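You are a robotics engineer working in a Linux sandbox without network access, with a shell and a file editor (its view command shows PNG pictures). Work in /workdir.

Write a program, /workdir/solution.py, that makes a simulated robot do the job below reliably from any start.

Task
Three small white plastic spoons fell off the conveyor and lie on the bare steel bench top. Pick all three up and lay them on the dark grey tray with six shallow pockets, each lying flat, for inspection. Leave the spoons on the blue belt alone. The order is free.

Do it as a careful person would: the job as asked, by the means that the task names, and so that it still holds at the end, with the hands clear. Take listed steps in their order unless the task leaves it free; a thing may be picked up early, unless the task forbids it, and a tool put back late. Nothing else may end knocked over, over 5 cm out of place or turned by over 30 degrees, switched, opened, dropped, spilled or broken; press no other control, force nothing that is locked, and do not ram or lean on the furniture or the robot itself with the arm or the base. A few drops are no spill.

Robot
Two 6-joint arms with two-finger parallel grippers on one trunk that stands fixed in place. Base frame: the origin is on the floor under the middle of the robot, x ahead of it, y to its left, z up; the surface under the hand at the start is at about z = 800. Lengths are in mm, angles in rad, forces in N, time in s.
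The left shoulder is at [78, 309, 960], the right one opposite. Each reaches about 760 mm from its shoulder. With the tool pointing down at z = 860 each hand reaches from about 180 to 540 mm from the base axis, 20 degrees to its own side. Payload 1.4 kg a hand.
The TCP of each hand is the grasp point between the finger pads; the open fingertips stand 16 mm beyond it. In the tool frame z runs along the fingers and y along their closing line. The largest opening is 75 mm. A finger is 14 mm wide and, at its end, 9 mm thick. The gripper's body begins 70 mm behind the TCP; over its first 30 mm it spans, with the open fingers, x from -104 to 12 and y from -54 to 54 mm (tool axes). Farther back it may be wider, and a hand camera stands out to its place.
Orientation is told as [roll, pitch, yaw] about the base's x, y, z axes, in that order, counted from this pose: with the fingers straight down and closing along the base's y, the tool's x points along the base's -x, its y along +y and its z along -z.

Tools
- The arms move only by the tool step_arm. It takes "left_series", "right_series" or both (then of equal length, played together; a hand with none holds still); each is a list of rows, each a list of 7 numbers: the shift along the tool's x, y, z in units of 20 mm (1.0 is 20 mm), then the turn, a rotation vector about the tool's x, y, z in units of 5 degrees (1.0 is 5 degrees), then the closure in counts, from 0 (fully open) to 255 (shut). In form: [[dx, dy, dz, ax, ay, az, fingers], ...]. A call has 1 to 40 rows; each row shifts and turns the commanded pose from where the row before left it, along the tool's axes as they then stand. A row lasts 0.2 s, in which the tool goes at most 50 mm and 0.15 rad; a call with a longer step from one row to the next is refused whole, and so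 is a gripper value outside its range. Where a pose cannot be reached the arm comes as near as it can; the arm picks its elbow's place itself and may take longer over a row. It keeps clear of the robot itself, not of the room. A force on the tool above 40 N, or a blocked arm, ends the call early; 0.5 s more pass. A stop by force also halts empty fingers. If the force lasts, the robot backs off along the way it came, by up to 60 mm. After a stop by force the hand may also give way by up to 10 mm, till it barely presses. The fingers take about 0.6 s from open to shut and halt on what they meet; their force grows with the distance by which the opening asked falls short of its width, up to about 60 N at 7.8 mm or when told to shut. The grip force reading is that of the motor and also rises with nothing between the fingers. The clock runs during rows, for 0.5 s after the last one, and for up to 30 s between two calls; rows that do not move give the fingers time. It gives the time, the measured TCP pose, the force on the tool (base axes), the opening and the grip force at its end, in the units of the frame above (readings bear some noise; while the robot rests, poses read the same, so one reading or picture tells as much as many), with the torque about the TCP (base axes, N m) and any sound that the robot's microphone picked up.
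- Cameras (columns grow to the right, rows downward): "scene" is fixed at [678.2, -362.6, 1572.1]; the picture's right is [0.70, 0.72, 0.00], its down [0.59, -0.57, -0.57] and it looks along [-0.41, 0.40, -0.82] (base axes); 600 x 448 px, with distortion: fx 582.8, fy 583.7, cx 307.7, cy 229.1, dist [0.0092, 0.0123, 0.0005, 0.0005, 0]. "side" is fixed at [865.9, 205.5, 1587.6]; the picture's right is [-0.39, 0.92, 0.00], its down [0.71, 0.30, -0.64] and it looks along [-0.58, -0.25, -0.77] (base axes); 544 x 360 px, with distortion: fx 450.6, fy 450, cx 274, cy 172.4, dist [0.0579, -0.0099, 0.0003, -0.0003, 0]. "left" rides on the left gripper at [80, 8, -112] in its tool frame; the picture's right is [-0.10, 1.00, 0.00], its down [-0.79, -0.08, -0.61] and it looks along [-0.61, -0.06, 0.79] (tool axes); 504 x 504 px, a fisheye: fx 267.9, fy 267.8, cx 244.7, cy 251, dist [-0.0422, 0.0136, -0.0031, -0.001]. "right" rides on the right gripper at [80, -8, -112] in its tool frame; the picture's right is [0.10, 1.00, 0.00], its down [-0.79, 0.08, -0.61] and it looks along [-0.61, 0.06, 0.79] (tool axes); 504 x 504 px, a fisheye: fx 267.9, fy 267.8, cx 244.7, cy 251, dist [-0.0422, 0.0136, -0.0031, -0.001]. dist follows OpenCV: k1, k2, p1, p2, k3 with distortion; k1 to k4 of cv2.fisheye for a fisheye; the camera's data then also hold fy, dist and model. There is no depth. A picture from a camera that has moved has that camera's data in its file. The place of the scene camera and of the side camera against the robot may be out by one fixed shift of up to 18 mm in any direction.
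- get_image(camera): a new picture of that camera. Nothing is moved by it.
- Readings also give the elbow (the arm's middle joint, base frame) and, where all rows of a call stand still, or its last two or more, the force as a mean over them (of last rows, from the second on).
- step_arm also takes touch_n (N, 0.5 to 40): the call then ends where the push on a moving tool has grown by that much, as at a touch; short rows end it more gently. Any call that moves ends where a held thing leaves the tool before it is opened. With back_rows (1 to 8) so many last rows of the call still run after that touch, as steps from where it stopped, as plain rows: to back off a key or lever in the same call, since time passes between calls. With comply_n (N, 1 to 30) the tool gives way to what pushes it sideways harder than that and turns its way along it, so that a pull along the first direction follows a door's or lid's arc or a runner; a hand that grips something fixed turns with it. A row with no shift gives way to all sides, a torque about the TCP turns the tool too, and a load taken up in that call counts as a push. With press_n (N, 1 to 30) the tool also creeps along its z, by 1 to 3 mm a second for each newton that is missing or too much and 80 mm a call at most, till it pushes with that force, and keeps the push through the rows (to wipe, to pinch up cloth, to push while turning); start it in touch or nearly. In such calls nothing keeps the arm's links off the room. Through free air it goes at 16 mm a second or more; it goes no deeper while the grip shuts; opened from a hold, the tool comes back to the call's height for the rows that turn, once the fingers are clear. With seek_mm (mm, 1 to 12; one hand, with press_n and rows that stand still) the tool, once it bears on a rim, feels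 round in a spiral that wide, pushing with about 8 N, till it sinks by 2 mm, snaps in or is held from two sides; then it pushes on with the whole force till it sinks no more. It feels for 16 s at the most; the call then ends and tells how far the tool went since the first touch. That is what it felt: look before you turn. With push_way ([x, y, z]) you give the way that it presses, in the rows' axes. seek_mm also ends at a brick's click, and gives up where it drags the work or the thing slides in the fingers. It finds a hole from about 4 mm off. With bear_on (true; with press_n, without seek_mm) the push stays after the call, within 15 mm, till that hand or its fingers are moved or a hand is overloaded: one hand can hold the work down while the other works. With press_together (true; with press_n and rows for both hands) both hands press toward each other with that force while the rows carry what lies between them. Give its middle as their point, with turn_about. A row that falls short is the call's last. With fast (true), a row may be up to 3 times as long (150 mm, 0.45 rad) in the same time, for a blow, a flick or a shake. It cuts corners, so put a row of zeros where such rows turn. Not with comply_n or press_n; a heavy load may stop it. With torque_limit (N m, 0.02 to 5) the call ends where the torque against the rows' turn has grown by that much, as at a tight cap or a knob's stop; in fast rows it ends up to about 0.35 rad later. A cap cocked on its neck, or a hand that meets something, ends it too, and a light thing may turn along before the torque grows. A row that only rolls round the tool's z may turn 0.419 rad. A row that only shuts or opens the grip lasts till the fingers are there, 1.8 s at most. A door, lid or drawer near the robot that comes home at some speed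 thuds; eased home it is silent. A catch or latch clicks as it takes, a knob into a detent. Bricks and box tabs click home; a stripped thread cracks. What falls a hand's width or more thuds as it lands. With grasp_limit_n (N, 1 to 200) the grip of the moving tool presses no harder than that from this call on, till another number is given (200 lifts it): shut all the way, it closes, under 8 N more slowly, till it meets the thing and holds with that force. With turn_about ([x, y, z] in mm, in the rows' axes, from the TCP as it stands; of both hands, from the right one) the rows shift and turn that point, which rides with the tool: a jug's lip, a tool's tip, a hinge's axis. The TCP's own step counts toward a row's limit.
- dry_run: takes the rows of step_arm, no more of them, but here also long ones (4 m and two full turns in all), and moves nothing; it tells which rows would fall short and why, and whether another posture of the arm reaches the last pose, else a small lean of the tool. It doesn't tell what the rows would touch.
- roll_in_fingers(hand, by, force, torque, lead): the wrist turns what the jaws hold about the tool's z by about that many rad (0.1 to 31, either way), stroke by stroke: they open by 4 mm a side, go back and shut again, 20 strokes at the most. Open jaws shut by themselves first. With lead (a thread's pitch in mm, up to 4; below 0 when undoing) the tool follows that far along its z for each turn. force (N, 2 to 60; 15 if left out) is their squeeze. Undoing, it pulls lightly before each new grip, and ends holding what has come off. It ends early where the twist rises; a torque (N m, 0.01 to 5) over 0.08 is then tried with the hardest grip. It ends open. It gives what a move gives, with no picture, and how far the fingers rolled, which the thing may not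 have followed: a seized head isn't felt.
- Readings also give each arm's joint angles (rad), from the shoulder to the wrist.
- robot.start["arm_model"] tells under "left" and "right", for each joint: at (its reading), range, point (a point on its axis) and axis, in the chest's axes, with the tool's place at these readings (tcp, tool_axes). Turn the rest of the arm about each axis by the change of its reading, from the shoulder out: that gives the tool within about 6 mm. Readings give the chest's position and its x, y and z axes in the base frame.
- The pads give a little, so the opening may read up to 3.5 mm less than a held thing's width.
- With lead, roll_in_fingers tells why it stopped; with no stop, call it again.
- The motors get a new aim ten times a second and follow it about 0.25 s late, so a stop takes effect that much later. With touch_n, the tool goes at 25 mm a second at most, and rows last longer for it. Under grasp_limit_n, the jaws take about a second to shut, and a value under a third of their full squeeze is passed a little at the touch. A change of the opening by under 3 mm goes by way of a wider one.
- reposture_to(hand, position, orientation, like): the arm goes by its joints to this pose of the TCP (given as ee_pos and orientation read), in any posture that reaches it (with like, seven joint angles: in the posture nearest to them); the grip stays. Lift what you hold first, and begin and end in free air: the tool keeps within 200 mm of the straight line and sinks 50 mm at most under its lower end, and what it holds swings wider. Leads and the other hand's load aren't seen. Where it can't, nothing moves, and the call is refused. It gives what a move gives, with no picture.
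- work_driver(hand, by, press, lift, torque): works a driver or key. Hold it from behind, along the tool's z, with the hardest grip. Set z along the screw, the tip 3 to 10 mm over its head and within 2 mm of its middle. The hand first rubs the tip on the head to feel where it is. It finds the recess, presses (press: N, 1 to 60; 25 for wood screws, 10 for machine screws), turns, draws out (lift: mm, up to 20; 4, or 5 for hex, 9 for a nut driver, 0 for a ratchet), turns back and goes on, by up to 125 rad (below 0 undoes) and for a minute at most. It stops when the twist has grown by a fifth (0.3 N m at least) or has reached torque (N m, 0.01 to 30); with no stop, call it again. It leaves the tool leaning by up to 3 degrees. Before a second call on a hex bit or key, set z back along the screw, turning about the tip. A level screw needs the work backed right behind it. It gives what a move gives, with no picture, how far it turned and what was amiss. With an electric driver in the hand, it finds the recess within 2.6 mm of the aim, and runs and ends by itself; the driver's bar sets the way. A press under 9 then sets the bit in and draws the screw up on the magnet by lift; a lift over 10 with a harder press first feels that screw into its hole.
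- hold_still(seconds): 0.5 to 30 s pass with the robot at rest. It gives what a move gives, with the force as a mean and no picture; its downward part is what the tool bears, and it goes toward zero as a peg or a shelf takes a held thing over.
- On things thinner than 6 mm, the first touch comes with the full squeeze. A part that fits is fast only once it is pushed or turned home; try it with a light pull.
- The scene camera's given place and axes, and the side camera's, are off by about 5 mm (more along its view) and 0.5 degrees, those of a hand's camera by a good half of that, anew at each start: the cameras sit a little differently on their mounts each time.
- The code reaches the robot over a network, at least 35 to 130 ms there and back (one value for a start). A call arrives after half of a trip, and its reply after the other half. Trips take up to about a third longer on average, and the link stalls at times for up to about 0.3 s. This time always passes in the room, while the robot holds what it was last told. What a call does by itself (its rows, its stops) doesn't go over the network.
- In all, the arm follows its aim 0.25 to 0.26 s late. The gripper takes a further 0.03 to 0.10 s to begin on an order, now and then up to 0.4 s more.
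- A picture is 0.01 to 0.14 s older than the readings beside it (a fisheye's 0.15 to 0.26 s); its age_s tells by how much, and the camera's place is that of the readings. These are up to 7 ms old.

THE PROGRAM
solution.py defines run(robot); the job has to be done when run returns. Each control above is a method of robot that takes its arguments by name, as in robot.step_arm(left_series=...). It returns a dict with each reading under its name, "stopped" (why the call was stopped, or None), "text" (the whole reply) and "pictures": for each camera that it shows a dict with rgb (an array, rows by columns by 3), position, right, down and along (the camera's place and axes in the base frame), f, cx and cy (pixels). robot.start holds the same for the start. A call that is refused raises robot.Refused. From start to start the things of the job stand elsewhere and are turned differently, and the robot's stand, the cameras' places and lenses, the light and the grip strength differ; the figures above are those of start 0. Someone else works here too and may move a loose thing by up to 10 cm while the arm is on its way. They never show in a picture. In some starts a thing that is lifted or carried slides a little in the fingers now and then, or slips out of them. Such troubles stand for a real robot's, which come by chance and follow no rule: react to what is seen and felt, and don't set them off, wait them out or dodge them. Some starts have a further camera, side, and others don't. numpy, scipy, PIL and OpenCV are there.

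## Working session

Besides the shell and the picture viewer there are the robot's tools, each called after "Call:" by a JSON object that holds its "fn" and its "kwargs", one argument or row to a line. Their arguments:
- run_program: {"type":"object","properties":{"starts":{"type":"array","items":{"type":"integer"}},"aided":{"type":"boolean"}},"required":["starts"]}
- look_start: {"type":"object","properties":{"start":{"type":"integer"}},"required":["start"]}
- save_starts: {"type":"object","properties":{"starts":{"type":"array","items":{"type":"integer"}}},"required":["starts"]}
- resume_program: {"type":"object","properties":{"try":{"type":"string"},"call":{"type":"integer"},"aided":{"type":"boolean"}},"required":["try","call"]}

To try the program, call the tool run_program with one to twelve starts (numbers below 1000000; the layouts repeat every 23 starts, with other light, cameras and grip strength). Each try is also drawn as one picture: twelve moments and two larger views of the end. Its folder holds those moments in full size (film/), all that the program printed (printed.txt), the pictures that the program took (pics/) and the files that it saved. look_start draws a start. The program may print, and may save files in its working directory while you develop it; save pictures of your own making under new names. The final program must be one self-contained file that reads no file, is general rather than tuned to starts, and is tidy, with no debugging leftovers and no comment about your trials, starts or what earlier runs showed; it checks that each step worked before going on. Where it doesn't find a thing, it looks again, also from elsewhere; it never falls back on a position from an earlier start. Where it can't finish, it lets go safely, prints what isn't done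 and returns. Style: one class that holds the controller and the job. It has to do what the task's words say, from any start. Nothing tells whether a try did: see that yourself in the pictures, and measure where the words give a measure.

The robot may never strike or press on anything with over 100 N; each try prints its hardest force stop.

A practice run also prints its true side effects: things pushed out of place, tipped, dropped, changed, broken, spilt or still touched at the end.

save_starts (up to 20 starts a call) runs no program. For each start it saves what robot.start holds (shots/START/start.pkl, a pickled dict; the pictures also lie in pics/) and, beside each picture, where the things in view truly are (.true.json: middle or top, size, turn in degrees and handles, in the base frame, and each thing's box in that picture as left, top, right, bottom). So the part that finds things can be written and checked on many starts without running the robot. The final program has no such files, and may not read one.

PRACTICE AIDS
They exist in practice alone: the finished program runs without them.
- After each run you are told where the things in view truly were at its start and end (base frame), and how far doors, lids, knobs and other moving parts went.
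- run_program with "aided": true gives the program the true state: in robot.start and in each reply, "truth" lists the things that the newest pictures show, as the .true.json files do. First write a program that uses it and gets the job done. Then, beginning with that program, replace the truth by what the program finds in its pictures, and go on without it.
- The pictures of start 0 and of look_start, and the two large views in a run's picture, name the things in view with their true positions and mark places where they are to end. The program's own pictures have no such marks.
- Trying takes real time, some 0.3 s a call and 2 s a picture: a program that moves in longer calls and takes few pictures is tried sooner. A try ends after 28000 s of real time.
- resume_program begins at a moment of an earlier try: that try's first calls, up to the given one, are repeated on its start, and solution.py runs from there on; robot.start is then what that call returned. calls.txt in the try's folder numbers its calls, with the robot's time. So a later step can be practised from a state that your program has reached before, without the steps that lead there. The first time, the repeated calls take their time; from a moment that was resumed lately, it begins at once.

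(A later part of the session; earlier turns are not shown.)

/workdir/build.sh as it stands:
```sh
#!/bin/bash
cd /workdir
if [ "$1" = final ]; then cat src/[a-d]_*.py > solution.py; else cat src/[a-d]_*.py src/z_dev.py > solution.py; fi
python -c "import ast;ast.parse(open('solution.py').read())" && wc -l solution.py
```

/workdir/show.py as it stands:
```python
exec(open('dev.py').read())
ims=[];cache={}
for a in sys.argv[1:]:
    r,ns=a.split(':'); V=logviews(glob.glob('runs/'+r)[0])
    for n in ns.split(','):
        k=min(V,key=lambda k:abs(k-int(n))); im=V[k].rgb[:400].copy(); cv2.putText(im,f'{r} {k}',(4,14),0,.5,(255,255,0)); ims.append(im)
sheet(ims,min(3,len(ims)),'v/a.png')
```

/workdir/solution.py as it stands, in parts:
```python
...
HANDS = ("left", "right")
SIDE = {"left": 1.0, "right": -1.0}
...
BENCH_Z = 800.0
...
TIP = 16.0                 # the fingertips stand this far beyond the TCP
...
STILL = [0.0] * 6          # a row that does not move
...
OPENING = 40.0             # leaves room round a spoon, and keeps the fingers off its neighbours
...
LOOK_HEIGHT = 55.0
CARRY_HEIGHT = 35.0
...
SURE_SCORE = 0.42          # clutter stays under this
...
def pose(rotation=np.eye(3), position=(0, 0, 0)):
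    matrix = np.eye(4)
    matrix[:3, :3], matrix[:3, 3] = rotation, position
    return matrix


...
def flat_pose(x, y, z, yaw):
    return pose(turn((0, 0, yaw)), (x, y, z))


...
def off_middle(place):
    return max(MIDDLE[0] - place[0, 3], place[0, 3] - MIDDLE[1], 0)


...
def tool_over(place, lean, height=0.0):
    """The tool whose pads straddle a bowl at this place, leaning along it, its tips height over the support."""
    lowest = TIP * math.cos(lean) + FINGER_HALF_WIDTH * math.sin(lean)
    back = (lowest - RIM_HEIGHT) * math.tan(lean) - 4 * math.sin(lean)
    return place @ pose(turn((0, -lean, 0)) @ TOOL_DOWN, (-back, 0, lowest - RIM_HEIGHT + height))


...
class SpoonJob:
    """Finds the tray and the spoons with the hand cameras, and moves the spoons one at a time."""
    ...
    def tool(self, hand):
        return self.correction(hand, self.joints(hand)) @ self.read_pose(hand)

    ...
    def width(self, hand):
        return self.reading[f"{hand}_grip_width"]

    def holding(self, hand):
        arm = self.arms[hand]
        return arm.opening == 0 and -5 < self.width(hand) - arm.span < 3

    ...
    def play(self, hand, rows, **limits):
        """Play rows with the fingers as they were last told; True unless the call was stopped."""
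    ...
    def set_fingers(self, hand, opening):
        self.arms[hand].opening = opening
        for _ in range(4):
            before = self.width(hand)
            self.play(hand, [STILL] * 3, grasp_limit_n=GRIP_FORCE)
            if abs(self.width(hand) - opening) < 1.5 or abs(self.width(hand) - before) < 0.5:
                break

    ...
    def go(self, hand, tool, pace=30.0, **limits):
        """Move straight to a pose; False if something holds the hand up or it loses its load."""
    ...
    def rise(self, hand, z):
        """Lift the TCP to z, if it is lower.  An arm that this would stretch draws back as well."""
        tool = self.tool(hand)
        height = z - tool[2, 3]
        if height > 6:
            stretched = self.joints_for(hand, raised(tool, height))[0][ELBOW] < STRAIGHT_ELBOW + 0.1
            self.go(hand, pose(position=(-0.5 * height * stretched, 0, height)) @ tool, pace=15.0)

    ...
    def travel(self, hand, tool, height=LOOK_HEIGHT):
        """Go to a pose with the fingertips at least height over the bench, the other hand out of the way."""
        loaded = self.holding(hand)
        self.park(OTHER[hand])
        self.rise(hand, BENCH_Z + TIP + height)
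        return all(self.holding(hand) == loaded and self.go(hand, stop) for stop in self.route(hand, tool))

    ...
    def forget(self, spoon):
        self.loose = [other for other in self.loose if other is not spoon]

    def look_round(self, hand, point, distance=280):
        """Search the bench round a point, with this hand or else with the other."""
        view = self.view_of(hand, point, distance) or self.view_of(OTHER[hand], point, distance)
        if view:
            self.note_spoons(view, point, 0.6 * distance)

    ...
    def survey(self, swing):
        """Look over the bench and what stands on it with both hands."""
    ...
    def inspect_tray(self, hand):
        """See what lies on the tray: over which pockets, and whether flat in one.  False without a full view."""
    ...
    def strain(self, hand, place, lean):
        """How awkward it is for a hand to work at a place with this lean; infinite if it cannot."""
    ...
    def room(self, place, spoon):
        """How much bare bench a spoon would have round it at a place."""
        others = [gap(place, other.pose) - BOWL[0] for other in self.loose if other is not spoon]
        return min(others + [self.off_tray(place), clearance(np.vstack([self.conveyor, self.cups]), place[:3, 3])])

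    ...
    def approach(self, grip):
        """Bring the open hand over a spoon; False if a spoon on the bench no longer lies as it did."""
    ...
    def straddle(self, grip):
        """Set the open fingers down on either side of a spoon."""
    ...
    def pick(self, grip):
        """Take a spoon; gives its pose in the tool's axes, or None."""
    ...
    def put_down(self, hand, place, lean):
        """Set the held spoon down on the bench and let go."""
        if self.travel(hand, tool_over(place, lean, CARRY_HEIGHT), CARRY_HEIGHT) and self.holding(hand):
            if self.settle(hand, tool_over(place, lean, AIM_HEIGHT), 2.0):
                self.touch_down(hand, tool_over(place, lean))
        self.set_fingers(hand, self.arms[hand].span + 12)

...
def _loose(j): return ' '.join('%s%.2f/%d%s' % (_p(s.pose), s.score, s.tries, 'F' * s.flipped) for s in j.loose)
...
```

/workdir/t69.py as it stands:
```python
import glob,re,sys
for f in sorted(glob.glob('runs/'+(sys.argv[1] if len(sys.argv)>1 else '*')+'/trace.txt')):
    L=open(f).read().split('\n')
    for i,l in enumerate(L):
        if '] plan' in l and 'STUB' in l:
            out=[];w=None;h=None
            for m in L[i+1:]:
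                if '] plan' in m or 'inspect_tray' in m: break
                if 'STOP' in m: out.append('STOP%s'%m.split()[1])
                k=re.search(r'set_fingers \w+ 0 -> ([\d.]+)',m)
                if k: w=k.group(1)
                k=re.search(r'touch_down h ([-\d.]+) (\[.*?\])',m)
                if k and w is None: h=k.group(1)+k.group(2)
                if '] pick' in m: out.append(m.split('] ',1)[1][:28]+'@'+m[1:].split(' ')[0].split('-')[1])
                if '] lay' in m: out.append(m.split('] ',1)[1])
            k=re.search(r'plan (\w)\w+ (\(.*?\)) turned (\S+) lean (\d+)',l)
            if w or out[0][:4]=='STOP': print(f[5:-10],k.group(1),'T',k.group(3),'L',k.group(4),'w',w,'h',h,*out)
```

```bash
cd /workdir; python t69.py | tail -60 | cut -c1-130; python show.py 046_start330:154,167,211,249,285,293
```

```text
021_start13 r T 180 L 0 w 12.7 h -0.6[ 0.2 -0.8  0.5] pick [20.9 -0.   8.5]@147 lay True
021_start13 r T 180 L 30 w 11.4 h -0.8[-0.1 -0.4  0.6] pick [21.4  0.  -1.8]@232 STOP233 lay False
021_start3 l T 180 L 0 w 9.1 h 0.2[ 0.3 -0.7 -0.2] pick [22.2  0.   8.4]@392 lay True
021_start3 r T 180 L 0 w 11.7 h 3.3[-0.4 -0.7 -3.4] pick [26.   0.   6.7]@449 lay True
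022_start51 l T 180 L 0 w 11.5 h 1.8[-0.1 -0.5 -1.8] pick [22.7 -0.   9.3]@146 STOP147 lay False
022_start51 l T 180 L 0 w 10.4 h 2.6[ 0.2  0.1 -2.7] pick [23.4 -0.   9.6]@177 STOP178 lay False
022_start51 l T 180 L 0 w 13.3 h 2.0[-0.8  0.6 -2.1] pick [24.2 -0.   9.6]@210 lay True
024_start108 r T 0 L 30 w 0.0 h 0.8[-0.4 -0.4 -1. ] STOP245 pick none@247
024_start108 r T -0 L 30 w 0.1 h 1.0[ 0.6 -1.2 -0.9] STOP297 pick none@299
024_start108 r T 0 L 30 w 0.2 h 1.0[-1.3 -1.2 -1.7] pick none@345
024_start108 r T 0 L 30 w 0.0 h -0.1[-0.5 -1.4 -1. ] pick none@402
024_start114 l T 0 L 0 w 13.2 h 0.5[ 0.  -0.5 -0.8] pick [-22.6   0.    8. ]@335 lay True
024_start59 l T 180 L 0 w 13.1 h -0.4[-1.2  0.6  0.2] pick [25.4 -0.   6.9]@180 lay True
024_start64 l T 180 L 0 w 12.6 h 1.9[-0.3  0.5 -1.9] pick [25.7 -0.   7.5]@212 lay True
033_start0 r T 180 L 0 w 12.9 h 1.9[ 0.2  0.7 -2. ] pick [23.6  0.   8.8]@112 lay True
033_start2 r T 180 L 7 w 12.3 h -0.3[ 1.1 -0.3  0.1] pick [22.2  0.   8. ]@321 lay True
033_start3 r T 180 L 30 w 9.3 h 2.6[-0.4 -0.4 -3.1] pick [27.4  0.  -7.1]@293 lay True
033_start3 l T 180 L 0 w 12.8 h 0.4[ 0.4 -0.1 -0.6] pick [22.4  0.   8.5]@333 lay True
034_start10 l T 180 L 0 w 12.6 h 3.6[ 0.1  0.2 -3.7] pick [24.2 -0.  10.1]@193 lay True
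034_start7 r T 180 L 0 w 12.8 h 0.9[ 0.1  0.3 -1. ] pick [22.9  0.   9.2]@174
034_start7 l T 180 L 7 w 12.3 h 0.6[-1.2 -0.6 -0.5] pick [25.5  0.   5.9]@295 lay True
035_start11 r T -0 L 0 w 13.2 h 2.2[-0.2  0.2 -2.2] pick [-20.8  -0.    9.6]@356 lay True
036_start9 r T 180 L 20 w 10.1 h -0.6[-1.2  0.2 -0.8] pick [31.7  0.  -2.5]@329 lay True
038_start208 r T -0 L 30 w 13.9 h -0.2[-0.4 -0.7 -0.4] pick [20.9  0.  -4.7]@201 STOP202 lay False
038_start208 r T -0 L 30 w 0.2 h 0.1[ 0.5  0.1 -0.2] STOP233 pick none@235
038_start208 r T -0 L 30 w 10.9 h 0.5[-1.3  0.7 -1.3] pick [19.6  0.  -4.8]@260 STOP263 lay False
038_start209 r T 180 L 20 w 11.7 h 1.8[-2.6  0.7 -1.6] pick [24.3  0.   1.6]@227 STOP228 lay False
038_start209 r T 180 L 20 w 0.1 h 0.7[ 0.7 -0.1 -0.9] pick none@265
038_start209 r T -0 L 25 w 0.0 h -0.6[ 0.5 -0.1  0.4] STOP391 pick none@393
038_start220 l T 180 L 0 w 10.9 h 0.3[ 0.2 -0.3 -0.8] pick [22.2 -0.   7.4]@168 lay True
038_start220 r T 180 L 0 w 12.4 h -0.3[-0.3  0.1  0. ] pick [22.5  0.   8.1]@329 lay True
039_start1 l T 180 L 0 w 13.2 h 1.2[-0.2  1.2 -1.4] pick [26.6 -0.   8.4]@280 lay True
039_start1 r T 180 L 0 w 11.9 h 1.9[ 0.4  0.2 -2.1] pick [21.9  0.   8.4]@350
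039_start1 l T 180 L 7 w 12.0 h 1.7[-1.9 -0.2 -2. ] pick [24.1 -0.   6.7]@430 lay True
039_start1 l T 180 L 14 w 12.0 h 0.8[ 0.7 -0.4 -1.4] pick [30.9 -0.   0.8]@485 lay True
039_start13 r T 180 L 0 w 13.5 h -1.2[-0.   0.3  1.3] pick [23.9 -0.   7.7]@155 lay True
039_start16 r T 180 L 0 w 13.5 h 0.2[ 1.8  0.7 -0.2] pick [22.3 -0.   8.4]@300 lay True
039_start16 r T -0 L 0 w 11.8 h 0.2[ 0.3 -0.7 -0.2] pick [-25.8   0.    9.7]@369 lay True
039_start2 r T 180 L 7 w 12.6 h 0.3[ 0.9 -0.9 -0.5] pick [22.1  0.   7.6]@263 lay True
042_start319 l T 180 L 30 w 0.0 h -0.5[-0.9 -0.5 -0.8] pick none@212
042_start321 r T 180 L 0 w 13.8 h -0.1[ 0.7  0.3 -0.1] pick [22.1  0.   8. ]@258 lay True
044_start20 l T 180 L 0 w 13.1 h 2.5[ 1.4  0.2 -2.4] pick [26.8 -0.   8.4]@337 lay True
046_start330 r T -0 L 0 w 13.5 h -0.6[-0.8 -0.2  0.5] pick [-21.8   0.   10.1]@170 STOP171 lay False
046_start330 r T -0 L 0 w 13.4 h -0.7[-1.  -0.   0.6] pick [-20.3   0.   10.2]@214 STOP215 lay False
046_start330 r T -0 L 0 w 12.9 h -0.3[-0.3  0.2  0.2] pick [-19.1   0.   10.9]@252 STOP253 lay False
046_start330 r T -0 L 0 w 13.3 h -0.9[-0.3 -0.   0.8] pick [-22.2   0.   10.1]@288 STOP291 lay False
```

View /workdir/v/a.png

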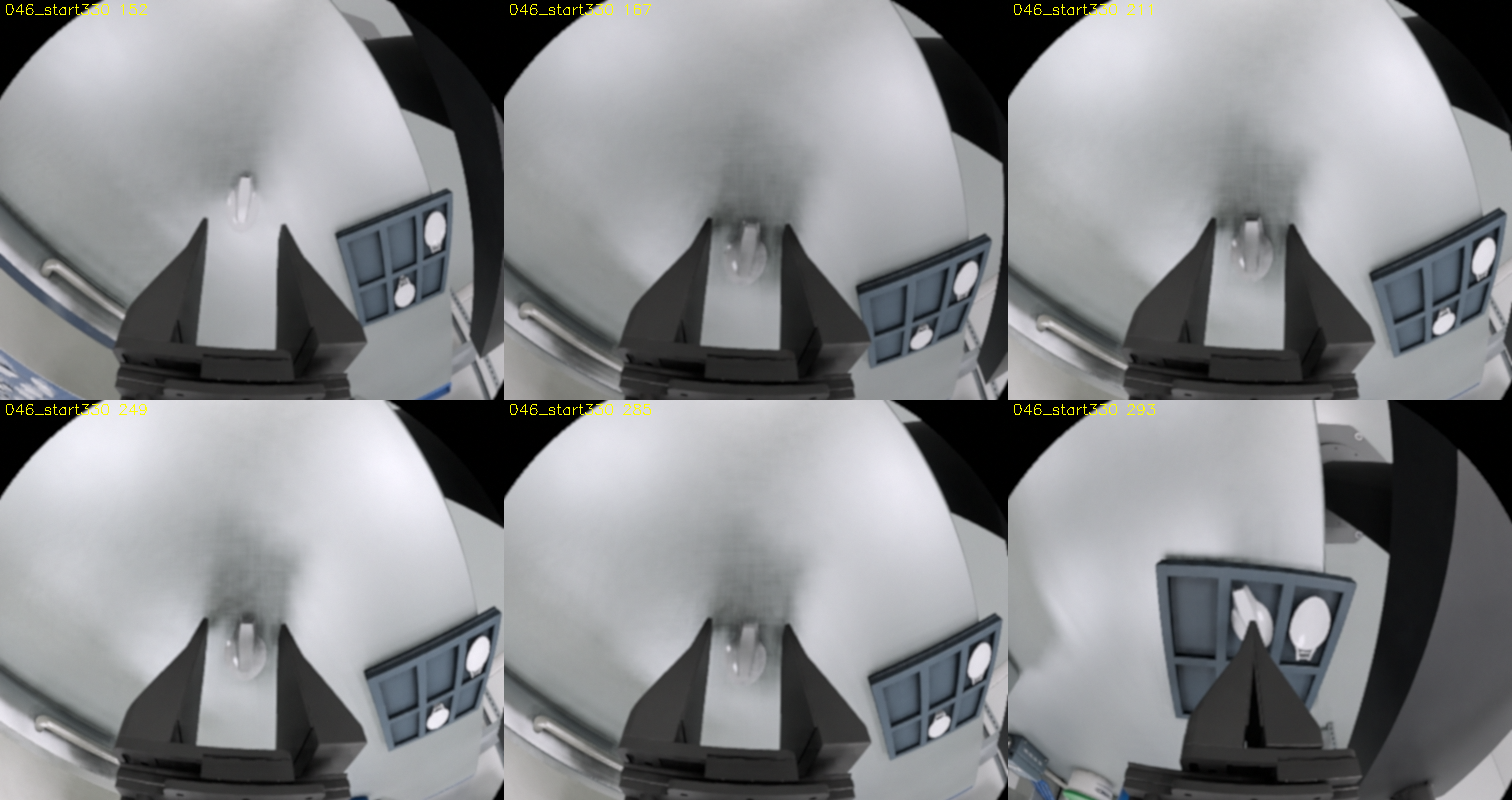

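```bash
cd /workdir; cat mkresume.py; cat harness_flip3.py; sed -n 145,153p runs/046_start330/calls.txt | cut -c1-160
```

```text
import pickle,sys
S=pickle.load(open(f'runs/{sys.argv[1]}/log.pkl','rb'))[0][1]
extra={k:S[k] for k in ('arm_model','chest axes','chest position')}
src=''.join(open(f).read() for f in ['src/a_head.py','src/b_tray.py','src/c_spoon.py','src/d_job.py','src/z_dev.py']+sys.argv[2:])
src+=f'''

_EXTRA = {extra!r}
_run2 = run
class _R:
    def __init__(s, r):
        s._r = r; s.Refused = r.Refused; s.start = dict(r.hold_still(seconds=0.5)); s.start.update(_EXTRA)
    def __getattr__(s, n): return getattr(s._r, n)
def run(robot): _run2(_R(robot))
'''
open('solution.py','w').write(src)


# ======== practice harness: turn the spoons over first, then do the job
_rng = np.random.default_rng(2)
_work0 = SpoonJob.work
def _work(j):
    j.survey(0.0); j.checked = j.inspect_tray('right')
    for k in range(9):
        up = [s for s in j.loose if not s.flipped and s.score > SURE_SCORE]
        if not up: break
        spoon = up[0]
        opts = [(j.strain(h, spoon.pose @ flat_pose(0, 0, 0, t), l) + 6 * l, h, t, l) for h in HANDS for t in (0, math.pi) for l in (-0.5, -0.3, 0, 0.25, 0.5) if l >= 0 or spoon.pose[0, 3] < 440]
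        _, hand, turned, lean = min(opts)
        spots = [flat_pose(x, y * SIDE[hand], 805.5, 0.3 * SIDE[hand]) for x in (400, 370) for y in range(120, 400, 30)]
        at = max(spots, key=lambda p: min(j.room(p, spoon), 100) - 0.02 * abs(p[1, 3]))
        grip = SimpleNamespace(spoon=spoon, hand=hand, lean=lean, offset=flat_pose(0, 0, 0, turned))
        if j.approach(grip) and j.straddle(grip):
            j.set_fingers(hand, 0); j.forget(spoon)
            j.travel(hand, tool_over(at, 0.3, 50), 35)
            j.go(hand, tool_over(at, 1.15, _rng.uniform(48, 60)))
            j.set_fingers(hand, OPENING)
            j.go(hand, tool_over(at, 0.3, 90))
        else:
            at = spoon.pose; spoon.score -= 0.1
        j.look_round(hand, at[:2, 3] + (20, 0))
        print('DROPPED lean', lean, _loose(j))
    _work0(j)
SpoonJob.work = _work
145 258.2 s hold_still
146 258.3 s get_image
147 263.8 s step_arm
148 265.0 s hold_still
149 265.1 s get_image
150 277.6 s step_arm
151 278.7 s hold_still
152 278.9 s get_image
153 283.9 s step_arm
```

```bash
cd /workdir; cat > harness_stub.py <<'EOF'


# ======== practice harness: take an upside-down spoon by several places of its stub
def _work(j):
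    j.survey(0.0); j.checked = j.inspect_tray('right')
    at = np.array(_AT, float)
    for k, along in enumerate(_ALONGS):
        j.look_round('right' if at[1] < 0 else 'left', at, 225)
        near = [s for s in j.loose if s.flipped and np.linalg.norm(s.pose[:2, 3] - at) < 70]
        if not near:
            print('DROPPED none', _loose(j)); break
        spoon = max(near, key=lambda s: s.score); spoon.tries = 0; at = spoon.pose[:2, 3].copy()
        opts = [(j.strain(h, spoon.pose @ flat_pose(along, 0, 0, t), 0), h, t) for h in HANDS for t in _TURNS]
        _, hand, turned = min(opts)
        grip = SimpleNamespace(spoon=spoon, hand=hand, lean=0.0, offset=flat_pose(along, 0, 0, turned), span=12.0, by_stub=True)
        place = spoon.pose @ grip.offset
        held = j.pick(grip); w = j.width(hand)
        if held is None:
            print('DROPPED', along, 'no pick', w); continue
        j.rise(hand, BENCH_Z + TIP + CARRY_HEIGHT); a = j.holding(hand)
        if a:
            j.go(hand, pose(position=(0, 100, 0)) @ j.tool(hand)); j.go(hand, pose(position=(0, -100, 0)) @ j.tool(hand))
        j.play(hand, [STILL] * 3)
        print('DROPPED', along, hand, turned, 'at', held[:3, 3].round(1), 'w', w, 'lifted', a, 'kept', j.holding(hand), j.width(hand))
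        if j.holding(hand): j.put_down(hand, place, 0.0)
        j.rise(hand, BENCH_Z + TIP + LOOK_HEIGHT); j.set_fingers(hand, OPENING)
SpoonJob.work = _work
_AT = (350, -90); _TURNS = (0,); _ALONGS = (-26, -23, -28, -26, -23, -28, -26, -23, -28, -26)
EOF
python mkresume.py 046_start330 harness_stub.py; python -c "import ast;ast.parse(open('solution.py').read())"
```

```text
(no output)
```

Call:
{"fn": "resume_program", "kwargs": {
  "try": "046_start330",
  "call": 149
}}

```text
start 330: the program ran to its end; ended at 370 s after 47 calls; force stops 0; side effects: none; picture: runs/047_start330/film.png
truly, at the start (base frame, mm): plastic spoon middle [414.0, 90.0, 803.0], turned -123.0 degrees; sample tray middle [269.0, 64.0, 805.0], turned 77.0 degrees; plastic spoon middle [470.0, -67.0, 803.0], turned 92.0 degrees; plastic spoon middle [341.0, -268.0, 803.0], turned 109.0 degrees; tare key middle [484.0, 457.0, 836.0], slid to -0.0 (shut 0.0, open 2.0); sample cup middle [497.0, 350.0, 828.0], turned -90.0 degrees; bench scale middle [552.0, 500.0, 821.0], turned -90.0 degrees; catch tray middle [604.0, -121.0, 825.0], turned -90.0 degrees; batch card middle [502.0, 675.0, 801.0], turned -86.0 degrees; tub lid middle [622.0, 355.0, 856.0], turned -90.0 degrees; batch tub middle [622.0, 355.0, 829.0], turned -90.0 degrees; measuring wheel middle [665.0, 44.0, 932.0], turned to -0.0 degrees (shut 0.0, open 360.0); plastic spoon middle [717.0, -109.0, 903.0], turned -125.0 degrees; scrap cup middle [525.0, -435.0, 828.0], turned -90.0 degrees; encoder arm middle [681.0, 81.0, 929.0], turned to -0.0 degrees (shut 0.0, open 100.0); pre-inked stamp middle [612.0, 700.0, 838.0], turned -90.0 degrees
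truly, at the end (base frame, mm): plastic spoon middle [225.0, 36.0, 808.0], turned -90.0 degrees; sample tray middle [269.0, 64.0, 805.0], turned 77.0 degrees; plastic spoon middle [277.0, 100.0, 808.0], turned 80.0 degrees; plastic spoon middle [307.0, -104.0, 803.0], turned -154.0 degrees; sample cup middle [497.0, 350.0, 828.0], turned -90.0 degrees; tare key middle [484.0, 457.0, 836.0], slid to -0.0 (shut 0.0, open 2.0); scrap cup middle [525.0, -435.0, 828.0], turned -90.0 degrees; start button middle [522.0, -555.0, 874.0], slid to -0.0 (shut 0.0, open 4.0); bench scale middle [552.0, 500.0, 821.0], turned -90.0 degrees; tub lid middle [622.0, 355.0, 856.0], turned -90.0 degrees; stop button middle [522.0, -625.0, 874.0], slid to -0.0 (shut 0.0, open 4.0); batch tub middle [622.0, 355.0, 829.0], turned -90.0 degrees; speed dial middle [595.0, -555.0, 883.0], turned to 0.0 degrees (shut 0.0, open 120.0); inspection dish middle [645.0, -425.0, 808.0], turned -90.0 degrees; catch tray middle [604.0, -121.0, 825.0], turned -90.0 degrees
truly, parts that move: tare key slides from 0 (shut) to 2 (open) mm: -0 at the start, -0 to -0 on the way, -0 at the end; measuring wheel turns from 0 (shut) to 360 (open) degrees: -0 at the start, -0 to -0 on the way, -0 at the end; encoder arm turns from 0 (shut) to 100 (open) degrees: -0 at the start, -0 to -0 on the way, -0 at the end; start button slides from 0 (shut) to 4 (open) mm: -0 at the start, -0 to -0 on the way, -0 at the end; stop button slides from 0 (shut) to 4 (open) mm: -0 at the start, -0 to -0 on the way, -0 at the end; speed dial turns from 0 (shut) to 120 (open) degrees: 0 at the start, 0 to 0 on the way, 0 at the end
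Not done: 2 of 3 spoons lie on the tray, 2 of them flat in a pocket.
```

```bash
cd /workdir; grep -E 'DROPPED|survey' runs/047_start330/trace.txt | cut -c1-500
```

```text
[0-39 t322 cpu73.7] survey [ 536. -132.] [[465.0, -432.0, 42.0], [446.0, 338.0, 42.0]] (210.9 162.8 805.5 91)0.32/0F (295.4 -109.4 805.5 -154)0.77/0 (178.3 -7.1 805.5 171)0.33/0
DROPPED none (210.9 162.8 805.5 91)0.32/0F (293.5 -106.3 805.5 -156)0.64/0 (178.3 -7.1 805.5 171)0.33/0
```

```bash
cd /workdir; cat > harness_stub.py <<'EOF'


# ======== practice harness: take an upside-down spoon by several places of its stub
_rng = np.random.default_rng(3)
def _flip(j):
    for k in range(5):
        down = [s for s in j.loose if s.flipped and s.score > 0.40 and off_middle(s.pose) < 50]
        if down: return max(down, key=lambda s: s.score)
        up = [s for s in j.loose if not s.flipped and s.score > SURE_SCORE]
        if not up: return None
        spoon = min(up, key=lambda s: off_middle(s.pose))
        opts = [(j.strain(h, spoon.pose @ flat_pose(0, 0, 0, t), l) + 6 * l, h, t, l) for h in HANDS for t in (0, math.pi) for l in (-0.5, -0.3, 0, 0.25, 0.5) if l >= 0 or spoon.pose[0, 3] < 440]
        _, hand, turned, lean = min(opts)
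        spots = [flat_pose(x, y * SIDE[hand], 805.5, 0.3 * SIDE[hand]) for x in (400, 370) for y in range(120, 400, 30)]
        at = max(spots, key=lambda p: min(j.room(p, spoon), 100) - 0.02 * abs(p[1, 3]))
        grip = SimpleNamespace(spoon=spoon, hand=hand, lean=lean, offset=flat_pose(0, 0, 0, turned))
        if j.approach(grip) and j.straddle(grip):
            j.set_fingers(hand, 0); j.forget(spoon)
            j.travel(hand, tool_over(at, 0.3, 50), 35)
            j.go(hand, tool_over(at, 1.15, _rng.uniform(48, 60)))
            j.set_fingers(hand, OPENING)
            j.go(hand, tool_over(at, 0.3, 90))
        else:
            at = spoon.pose; spoon.score -= 0.1
        j.look_round(hand, at[:2, 3] + (20, 0))
def _work(j):
    j.survey(0.0); j.checked = j.inspect_tray('right')
    for k, along in enumerate(_ALONGS):
        spoon = _flip(j)
        if spoon is None:
            print('DROPPED none', _loose(j)); break
        spoon.tries = 0
        turned = _TURNS[k % len(_TURNS)]
        opts = [(j.strain(h, spoon.pose @ flat_pose(along, 0, 0, t), 0) + 3 * (t != turned), h, t) for h in HANDS for t in _TURNS]
        _, hand, turned = min(opts)
        grip = SimpleNamespace(spoon=spoon, hand=hand, lean=0.0, offset=flat_pose(along, 0, 0, turned), span=12.0, by_stub=True)
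        place = spoon.pose @ grip.offset
        held = j.pick(grip); w = j.width(hand)
        if held is None:
            print('DROPPED', along, hand, round(turned), 'no pick', w)
        else:
            j.rise(hand, BENCH_Z + TIP + CARRY_HEIGHT); a = j.holding(hand)
            if a:
                j.go(hand, pose(position=(-40, 60, 0)) @ j.tool(hand)); j.go(hand, pose(position=(40, -60, 0)) @ j.tool(hand))
            j.play(hand, [STILL] * 3)
            print('DROPPED', along, hand, round(turned), 'at', held[:3, 3].round(1), 'w', w, 'lifted', a, 'kept', j.holding(hand), j.width(hand))
            # set it down side-on, so that it can be taken from either end next time
            place = flat_pose(400, place[1, 3], place[2, 3], SIDE[hand] * -1.4) if j.room(flat_pose(400, place[1, 3], 805, 0), spoon) > 50 and j.strain(hand, flat_pose(400, place[1, 3], place[2, 3], SIDE[hand] * -1.4), 0) < 3 else place
            if j.holding(hand): j.put_down(hand, place, 0.0)
        j.rise(hand, BENCH_Z + TIP + LOOK_HEIGHT); j.set_fingers(hand, OPENING)
        j.look_round(hand, j.tool(hand)[:2, 3], 225)
SpoonJob.work = _work
_TURNS = (0, math.pi); _ALONGS = (-23, -26, -28, -23, -26, -28, -23, -26, -28, -23, -26, -28)
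EOF
./build.sh; cat harness_stub.py >> solution.py; python -c "import ast;ast.parse(open('solution.py').read())"
```

```text
1406 solution.py
```

Call:
{"fn": "run_program", "kwargs": {
  "starts": [330,1,16,209,51,3],
  "aided": true
}}

```text
start 330: the program ran to its end; ended at 274 s after 146 calls; force stops 0; side effects: none; picture: runs/048_start330/film.png
truly, at the start (base frame, mm): plastic spoon middle [414.0, 90.0, 803.0], turned -123.0 degrees; sample tray middle [269.0, 64.0, 805.0], turned 77.0 degrees; plastic spoon middle [470.0, -67.0, 803.0], turned 92.0 degrees; plastic spoon middle [341.0, -268.0, 803.0], turned 109.0 degrees; tare key middle [484.0, 457.0, 836.0], slid to -0.0 (shut 0.0, open 2.0); sample cup middle [497.0, 350.0, 828.0], turned -90.0 degrees; bench scale middle [552.0, 500.0, 821.0], turned -90.0 degrees; catch tray middle [604.0, -121.0, 825.0], turned -90.0 degrees; batch card middle [502.0, 675.0, 801.0], turned -86.0 degrees; tub lid middle [622.0, 355.0, 856.0], turned -90.0 degrees; batch tub middle [622.0, 355.0, 829.0], turned -90.0 degrees; measuring wheel middle [665.0, 44.0, 932.0], turned to -0.0 degrees (shut 0.0, open 360.0); plastic spoon middle [717.0, -109.0, 903.0], turned -125.0 degrees; scrap cup middle [525.0, -435.0, 828.0], turned -90.0 degrees; encoder arm middle [681.0, 81.0, 929.0], turned to -0.0 degrees (shut 0.0, open 100.0); pre-inked stamp middle [612.0, 700.0, 838.0], turned -90.0 degrees
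truly, at the end (base frame, mm): plastic spoon middle [414.0, 90.0, 803.0], turned -123.0 degrees; sample tray middle [269.0, 64.0, 805.0], turned 77.0 degrees; plastic spoon middle [470.0, -67.0, 803.0], turned 92.0 degrees; plastic spoon middle [341.0, -268.0, 803.0], turned 109.0 degrees; sample cup middle [497.0, 350.0, 828.0], turned -90.0 degrees; tare key middle [484.0, 457.0, 836.0], slid to -0.0 (shut 0.0, open 2.0); scrap cup middle [525.0, -435.0, 828.0], turned -90.0 degrees; start button middle [522.0, -555.0, 874.0], slid to -0.0 (shut 0.0, open 4.0); bench scale middle [552.0, 500.0, 821.0], turned -90.0 degrees; tub lid middle [622.0, 355.0, 856.0], turned -90.0 degrees; batch tub middle [622.0, 355.0, 829.0], turned -90.0 degrees; stop button middle [522.0, -625.0, 874.0], slid to -0.0 (shut 0.0, open 4.0); speed dial middle [595.0, -555.0, 883.0], turned to 0.0 degrees (shut 0.0, open 120.0); inspection dish middle [645.0, -425.0, 808.0], turned -90.0 degrees
truly, parts that move: tare key slides from 0 (shut) to 2 (open) mm: -0 at the start, -0 to -0 on the way, -0 at the end; measuring wheel turns from 0 (shut) to 360 (open) degrees: -0 at the start, -0 to -0 on the way, -0 at the end; encoder arm turns from 0 (shut) to 100 (open) degrees: -0 at the start, -0 to -0 on the way, -0 at the end; start button slides from 0 (shut) to 4 (open) mm: -0 at the start, -0 to -0 on the way, -0 at the end; stop button slides from 0 (shut) to 4 (open) mm: -0 at the start, -0 to -0 on the way, -0 at the end; speed dial turns from 0 (shut) to 120 (open) degrees: 0 at the start, 0 to 0 on the way, 0 at the end
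Not done: 0 of 3 spoons lie on the tray, 0 of them flat in a pocket.

start 1: the program ran to its end; ended at 918 s after 616 calls; force stops 1, the hardest at 40 N; side effects: none; picture: runs/048_start1/film.png
truly, at the start (base frame, mm): plastic spoon middle [303.0, 42.0, 803.0], turned -76.0 degrees; sample tray middle [457.0, 80.0, 805.0], turned 174.0 degrees; plastic spoon middle [402.0, -186.0, 803.0], turned 151.0 degrees; plastic spoon middle [294.0, -184.0, 803.0], turned 162.0 degrees; sample cup middle [560.0, 300.0, 828.0], turned -90.0 degrees; catch tray middle [654.0, -171.0, 825.0], turned -90.0 degrees; measuring wheel middle [715.0, -6.0, 932.0], turned to -0.0 degrees (shut 0.0, open 360.0); tare key middle [547.0, 407.0, 836.0], slid to -0.0 (shut 0.0, open 2.0); encoder arm middle [731.0, 31.0, 929.0], turned to -0.0 degrees (shut 0.0, open 100.0); tub lid middle [685.0, 305.0, 856.0], turned -90.0 degrees; batch tub middle [685.0, 305.0, 829.0], turned -90.0 degrees
truly, at the end (base frame, mm): plastic spoon middle [303.0, 42.0, 803.0], turned -76.0 degrees; sample tray middle [457.0, 80.0, 805.0], turned 174.0 degrees; plastic spoon middle [408.0, -60.0, 803.0], turned 74.0 degrees; plastic spoon middle [294.0, -184.0, 803.0], turned 162.0 degrees; tare key middle [547.0, 407.0, 836.0], slid to -0.0 (shut 0.0, open 2.0); sample cup middle [560.0, 300.0, 828.0], turned -90.0 degrees; scrap cup middle [575.0, -485.0, 828.0], turned -90.0 degrees; bench scale middle [615.0, 450.0, 821.0], turned -90.0 degrees; start button middle [572.0, -605.0, 874.0], slid to -0.0 (shut 0.0, open 4.0)
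truly, parts that move: measuring wheel turns from 0 (shut) to 360 (open) degrees: -0 at the start, -0 to -0 on the way, -0 at the end; tare key slides from 0 (shut) to 2 (open) mm: -0 at the start, -0 to -0 on the way, -0 at the end; encoder arm turns from 0 (shut) to 100 (open) degrees: -0 at the start, -0 to -0 on the way, -0 at the end; start button slides from 0 (shut) to 4 (open) mm: -0 at the start, -0 to -0 on the way, -0 at the end
Not done: 0 of 3 spoons lie on the tray, 0 of them flat in a pocket.

start 16: the program ran to its end; ended at 281 s after 163 calls; force stops 0; side effects: none; picture: runs/048_start16/film.png
truly, at the start (base frame, mm): plastic spoon middle [527.0, 224.0, 803.0], turned 16.0 degrees; sample tray middle [503.0, -108.0, 805.0], turned 6.0 degrees; plastic spoon middle [431.0, -288.0, 803.0], turned -114.0 degrees; plastic spoon middle [338.0, -137.0, 803.0], turned 134.0 degrees; tare key middle [587.0, 407.0, 836.0], slid to -0.0 (shut 0.0, open 2.0); sample cup middle [600.0, 300.0, 828.0], turned -90.0 degrees; bench scale middle [655.0, 450.0, 821.0], turned -90.0 degrees; batch card middle [605.0, 625.0, 801.0], turned -86.0 degrees; scrap cup middle [625.0, -485.0, 828.0], turned -90.0 degrees; catch tray middle [704.0, -171.0, 825.0], turned -90.0 degrees
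truly, at the end (base frame, mm): plastic spoon middle [527.0, 224.0, 803.0], turned 16.0 degrees; sample tray middle [503.0, -108.0, 805.0], turned 6.0 degrees; plastic spoon middle [432.0, -275.0, 803.0], turned -164.0 degrees; plastic spoon middle [338.0, -137.0, 803.0], turned 134.0 degrees; tare key middle [587.0, 407.0, 836.0], slid to -0.0 (shut 0.0, open 2.0); sample cup middle [600.0, 300.0, 828.0], turned -90.0 degrees; scrap cup middle [625.0, -485.0, 828.0], turned -90.0 degrees
truly, parts that move: tare key slides from 0 (shut) to 2 (open) mm: -0 at the start, -0 to -0 on the way, -0 at the end; encoder arm turns from 0 (shut) to 100 (open) degrees: -0 at the start, -0 to -0 on the way, -0 at the end; measuring wheel turns from 0 (shut) to 360 (open) degrees: -0 at the start, -0 to -0 on the way, -0 at the end; start button slides from 0 (shut) to 4 (open) mm: -0 at the start, -0 to -0 on the way, -0 at the end; speed dial turns from 0 (shut) to 120 (open) degrees: 0 at the start, 0 to 0 on the way, 0 at the end; stop button slides from 0 (shut) to 4 (open) mm: -0 at the start, -0 to -0 on the way, -0 at the end; direction switch turns from 0 (shut) to 60 (open) degrees: 0 at the start, 0 to 0 on the way, 0 at the end; main switch turns from 0 (shut) to 90 (open) degrees: 90 at the start, 90 to 90 on the way, 90 at the end
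Not done: 0 of 3 spoons lie on the tray, 0 of them flat in a pocket.

start 209: the program ran to its end; ended at 302 s after 184 calls; force stops 0; side effects: none; picture: runs/048_start209/film.png
truly, at the start (base frame, mm): plastic spoon middle [426.0, 174.0, 803.0], turned -16.0 degrees; sample tray middle [404.0, 67.0, 805.0], turned 170.0 degrees; plastic spoon middle [466.0, -157.0, 803.0], turned -73.0 degrees; plastic spoon middle [342.0, -206.0, 803.0], turned -46.0 degrees; tare key middle [522.0, 457.0, 836.0], slid to -0.0 (shut 0.0, open 2.0); sample cup middle [535.0, 350.0, 828.0], turned -90.0 degrees; bench scale middle [590.0, 500.0, 821.0], turned -90.0 degrees; batch card middle [540.0, 675.0, 801.0], turned -86.0 degrees; catch tray middle [604.0, -121.0, 825.0], turned -90.0 degrees; tub lid middle [660.0, 355.0, 856.0], turned -90.0 degrees; batch tub middle [660.0, 355.0, 829.0], turned -90.0 degrees; scrap cup middle [525.0, -435.0, 828.0], turned -90.0 degrees; measuring wheel middle [665.0, 44.0, 932.0], turned to -0.0 degrees (shut 0.0, open 360.0); plastic spoon middle [717.0, -109.0, 903.0], turned -125.0 degrees
truly, at the end (base frame, mm): plastic spoon middle [485.0, 161.0, 803.0], turned 26.0 degrees; sample tray middle [404.0, 67.0, 805.0], turned 170.0 degrees; plastic spoon middle [488.0, -145.0, 803.0], turned 90.0 degrees; plastic spoon middle [286.0, -79.0, 803.0], turned 126.0 degrees; sample cup middle [535.0, 350.0, 828.0], turned -90.0 degrees; tare key middle [522.0, 457.0, 836.0], slid to -0.0 (shut 0.0, open 2.0); scrap cup middle [525.0, -435.0, 828.0], turned -90.0 degrees; start button middle [522.0, -555.0, 874.0], slid to -0.0 (shut 0.0, open 4.0); stop button middle [522.0, -625.0, 874.0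], slid to -0.0 (shut 0.0, open 4.0); bench scale middle [590.0, 500.0, 821.0], turned -90.0 degrees; speed dial middle [595.0, -555.0, 883.0], turned to 0.0 degrees (shut 0.0, open 120.0); tub lid middle [660.0, 355.0, 856.0], turned -90.0 degrees
truly, parts that move: tare key slides from 0 (shut) to 2 (open) mm: -0 at the start, -0 to -0 on the way, -0 at the end; measuring wheel turns from 0 (shut) to 360 (open) degrees: -0 at the start, -0 to -0 on the way, -0 at the end; start button slides from 0 (shut) to 4 (open) mm: -0 at the start, -0 to -0 on the way, -0 at the end; stop button slides from 0 (shut) to 4 (open) mm: -0 at the start, -0 to -0 on the way, -0 at the end; speed dial turns from 0 (shut) to 120 (open) degrees: 0 at the start, 0 to 0 on the way, 0 at the end; encoder arm turns from 0 (shut) to 100 (open) degrees: -0 at the start, -0 to -0 on the way, -0 at the end
Not done: 0 of 3 spoons lie on the tray, 0 of them flat in a pocket.

start 51: the program ran to its end; ended at 303 s after 190 calls; force stops 0; side effects: none; picture: runs/048_start51/film.png
truly, at the start (base frame, mm): plastic spoon middle [470.0, 235.0, 803.0], turned 178.0 degrees; sample tray middle [431.0, 44.0, 805.0], turned 177.0 degrees; plastic spoon middle [301.0, 5.0, 803.0], turned 135.0 degrees; plastic spoon middle [428.0, -97.0, 803.0], turned 40.0 degrees; tare key middle [483.0, 507.0, 836.0], slid to -0.0 (shut 0.0, open 2.0); sample cup middle [496.0, 400.0, 828.0], turned -90.0 degrees; bench scale middle [551.0, 550.0, 821.0], turned -90.0 degrees; batch card middle [501.0, 725.0, 801.0], turned -86.0 degrees; tub lid middle [621.0, 405.0, 856.0], turned -90.0 degrees; batch tub middle [621.0, 405.0, 829.0], turned -90.0 degrees
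truly, at the end (base frame, mm): plastic spoon middle [470.0, 235.0, 803.0], turned 178.0 degrees; sample tray middle [431.0, 44.0, 805.0], turned 177.0 degrees; plastic spoon middle [301.0, 5.0, 803.0], turned 135.0 degrees; plastic spoon middle [424.0, -120.0, 803.0], turned -23.0 degrees; sample cup middle [496.0, 400.0, 828.0], turned -90.0 degrees; tare key middle [483.0, 507.0, 836.0], slid to -0.0 (shut 0.0, open 2.0); scrap cup middle [575.0, -385.0, 828.0], turned -90.0 degrees; tub lid middle [621.0, 405.0, 856.0], turned -90.0 degrees; stop button middle [572.0, -575.0, 874.0], slid to -0.0 (shut 0.0, open 4.0); bench scale middle [551.0, 550.0, 821.0], turned -90.0 degrees; batch tub middle [621.0, 405.0, 829.0], turned -90.0 degrees
truly, parts that move: tare key slides from 0 (shut) to 2 (open) mm: -0 at the start, -0 to -0 on the way, -0 at the end; start button slides from 0 (shut) to 4 (open) mm: -0 at the start, -0 to -0 on the way, -0 at the end; stop button slides from 0 (shut) to 4 (open) mm: -0 at the start, -0 to -0 on the way, -0 at the end; speed dial turns from 0 (shut) to 120 (open) degrees: 0 at the start, 0 to 0 on the way, 0 at the end; measuring wheel turns from 0 (shut) to 360 (open) degrees: -0 at the start, -0 to -0 on the way, -0 at the end; encoder arm turns from 0 (shut) to 100 (open) degrees: -0 at the start, -0 to -0 on the way, -0 at the end; direction switch turns from 0 (shut) to 60 (open) degrees: 0 at the start, 0 to 0 on the way, 0 at the end; main switch turns from 0 (shut) to 90 (open) degrees: 90 at the start, 90 to 90 on the way, 90 at the end
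Not done: 0 of 3 spoons lie on the tray, 0 of them flat in a pocket.

start 3: the program ran to its end; ended at 998 s after 716 calls; force stops 0; side effects: none; picture: runs/048_start3/film.png
truly, at the start (base frame, mm): plastic spoon middle [272.0, 61.0, 803.0], turned -67.0 degrees; sample tray middle [331.0, -84.0, 805.0], turned -173.0 degrees; plastic spoon middle [333.0, -265.0, 803.0], turned -106.0 degrees; plastic spoon middle [262.0, -317.0, 803.0], turned 1.0 degrees; scrap cup middle [525.0, -485.0, 828.0], turned -90.0 degrees; catch tray middle [604.0, -171.0, 825.0], turned -90.0 degrees; start button middle [522.0, -605.0, 874.0], slid to -0.0 (shut 0.0, open 4.0); sample cup middle [440.0, 300.0, 828.0], turned -90.0 degrees; scorched spoon middle [614.0, -506.0, 807.0], turned 86.0 degrees; measuring wheel middle [665.0, -6.0, 932.0], turned to -0.0 degrees (shut 0.0, open 360.0); inspection dish middle [645.0, -475.0, 808.0], turned -90.0 degrees; encoder arm middle [681.0, 31.0, 929.0], turned to -0.0 degrees (shut 0.0, open 100.0); speed dial middle [595.0, -605.0, 883.0], turned to 0.0 degrees (shut 0.0, open 120.0); stop button middle [522.0, -675.0, 874.0], slid to -0.0 (shut 0.0, open 4.0); tub lid middle [565.0, 305.0, 856.0], turned -90.0 degrees; batch tub middle [565.0, 305.0, 829.0], turned -90.0 degrees
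truly, at the end (base frame, mm): plastic spoon middle [386.0, 14.0, 803.0], turned -109.0 degrees; sample tray middle [331.0, -84.0, 805.0], turned -173.0 degrees; plastic spoon middle [323.0, -385.0, 803.0], turned 75.0 degrees; plastic spoon middle [420.0, -280.0, 803.0], turned -18.0 degrees; tare key middle [427.0, 407.0, 836.0], slid to -0.0 (shut 0.0, open 2.0); sample cup middle [440.0, 300.0, 828.0], turned -90.0 degrees; bench scale middle [495.0, 450.0, 821.0], turned -90.0 degrees; tub lid middle [565.0, 305.0, 856.0], turned -90.0 degrees; scrap cup middle [525.0, -485.0, 828.0], turned -90.0 degrees; batch tub middle [565.0, 305.0, 829.0], turned -90.0 degrees; start button middle [522.0, -605.0, 874.0], slid to -0.0 (shut 0.0, open 4.0); batch card middle [445.0, 625.0, 801.0], turned -86.0 degrees; catch tray middle [604.0, -171.0, 825.0], turned -90.0 degrees; scorched spoon middle [614.0, -506.0, 807.0], turned 86.0 degrees; speed dial middle [595.0, -605.0, 883.0], turned to 0.0 degrees (shut 0.0, open 120.0); stop button middle [522.0, -675.0, 874.0], slid to -0.0 (shut 0.0, open 4.0)
truly, parts that move: start button slides from 0 (shut) to 4 (open) mm: -0 at the start, -0 to -0 on the way, -0 at the end; measuring wheel turns from 0 (shut) to 360 (open) degrees: -0 at the start, -0 to -0 on the way, -0 at the end; encoder arm turns from 0 (shut) to 100 (open) degrees: -0 at the start, -0 to -0 on the way, -0 at the end; speed dial turns from 0 (shut) to 120 (open) degrees: 0 at the start, 0 to 0 on the way, 0 at the end; stop button slides from 0 (shut) to 4 (open) mm: -0 at the start, -0 to -0 on the way, -0 at the end; tare key slides from 0 (shut) to 2 (open) mm: -0 at the start, -0 to -0 on the way, -0 at the end; main switch turns from 0 (shut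) to 90 (open) degrees: 90 at the start, 90 to 90 on the way, 90 at the end
Not done: 0 of 3 spoons lie on the tray, 0 of them flat in a pocket.
```

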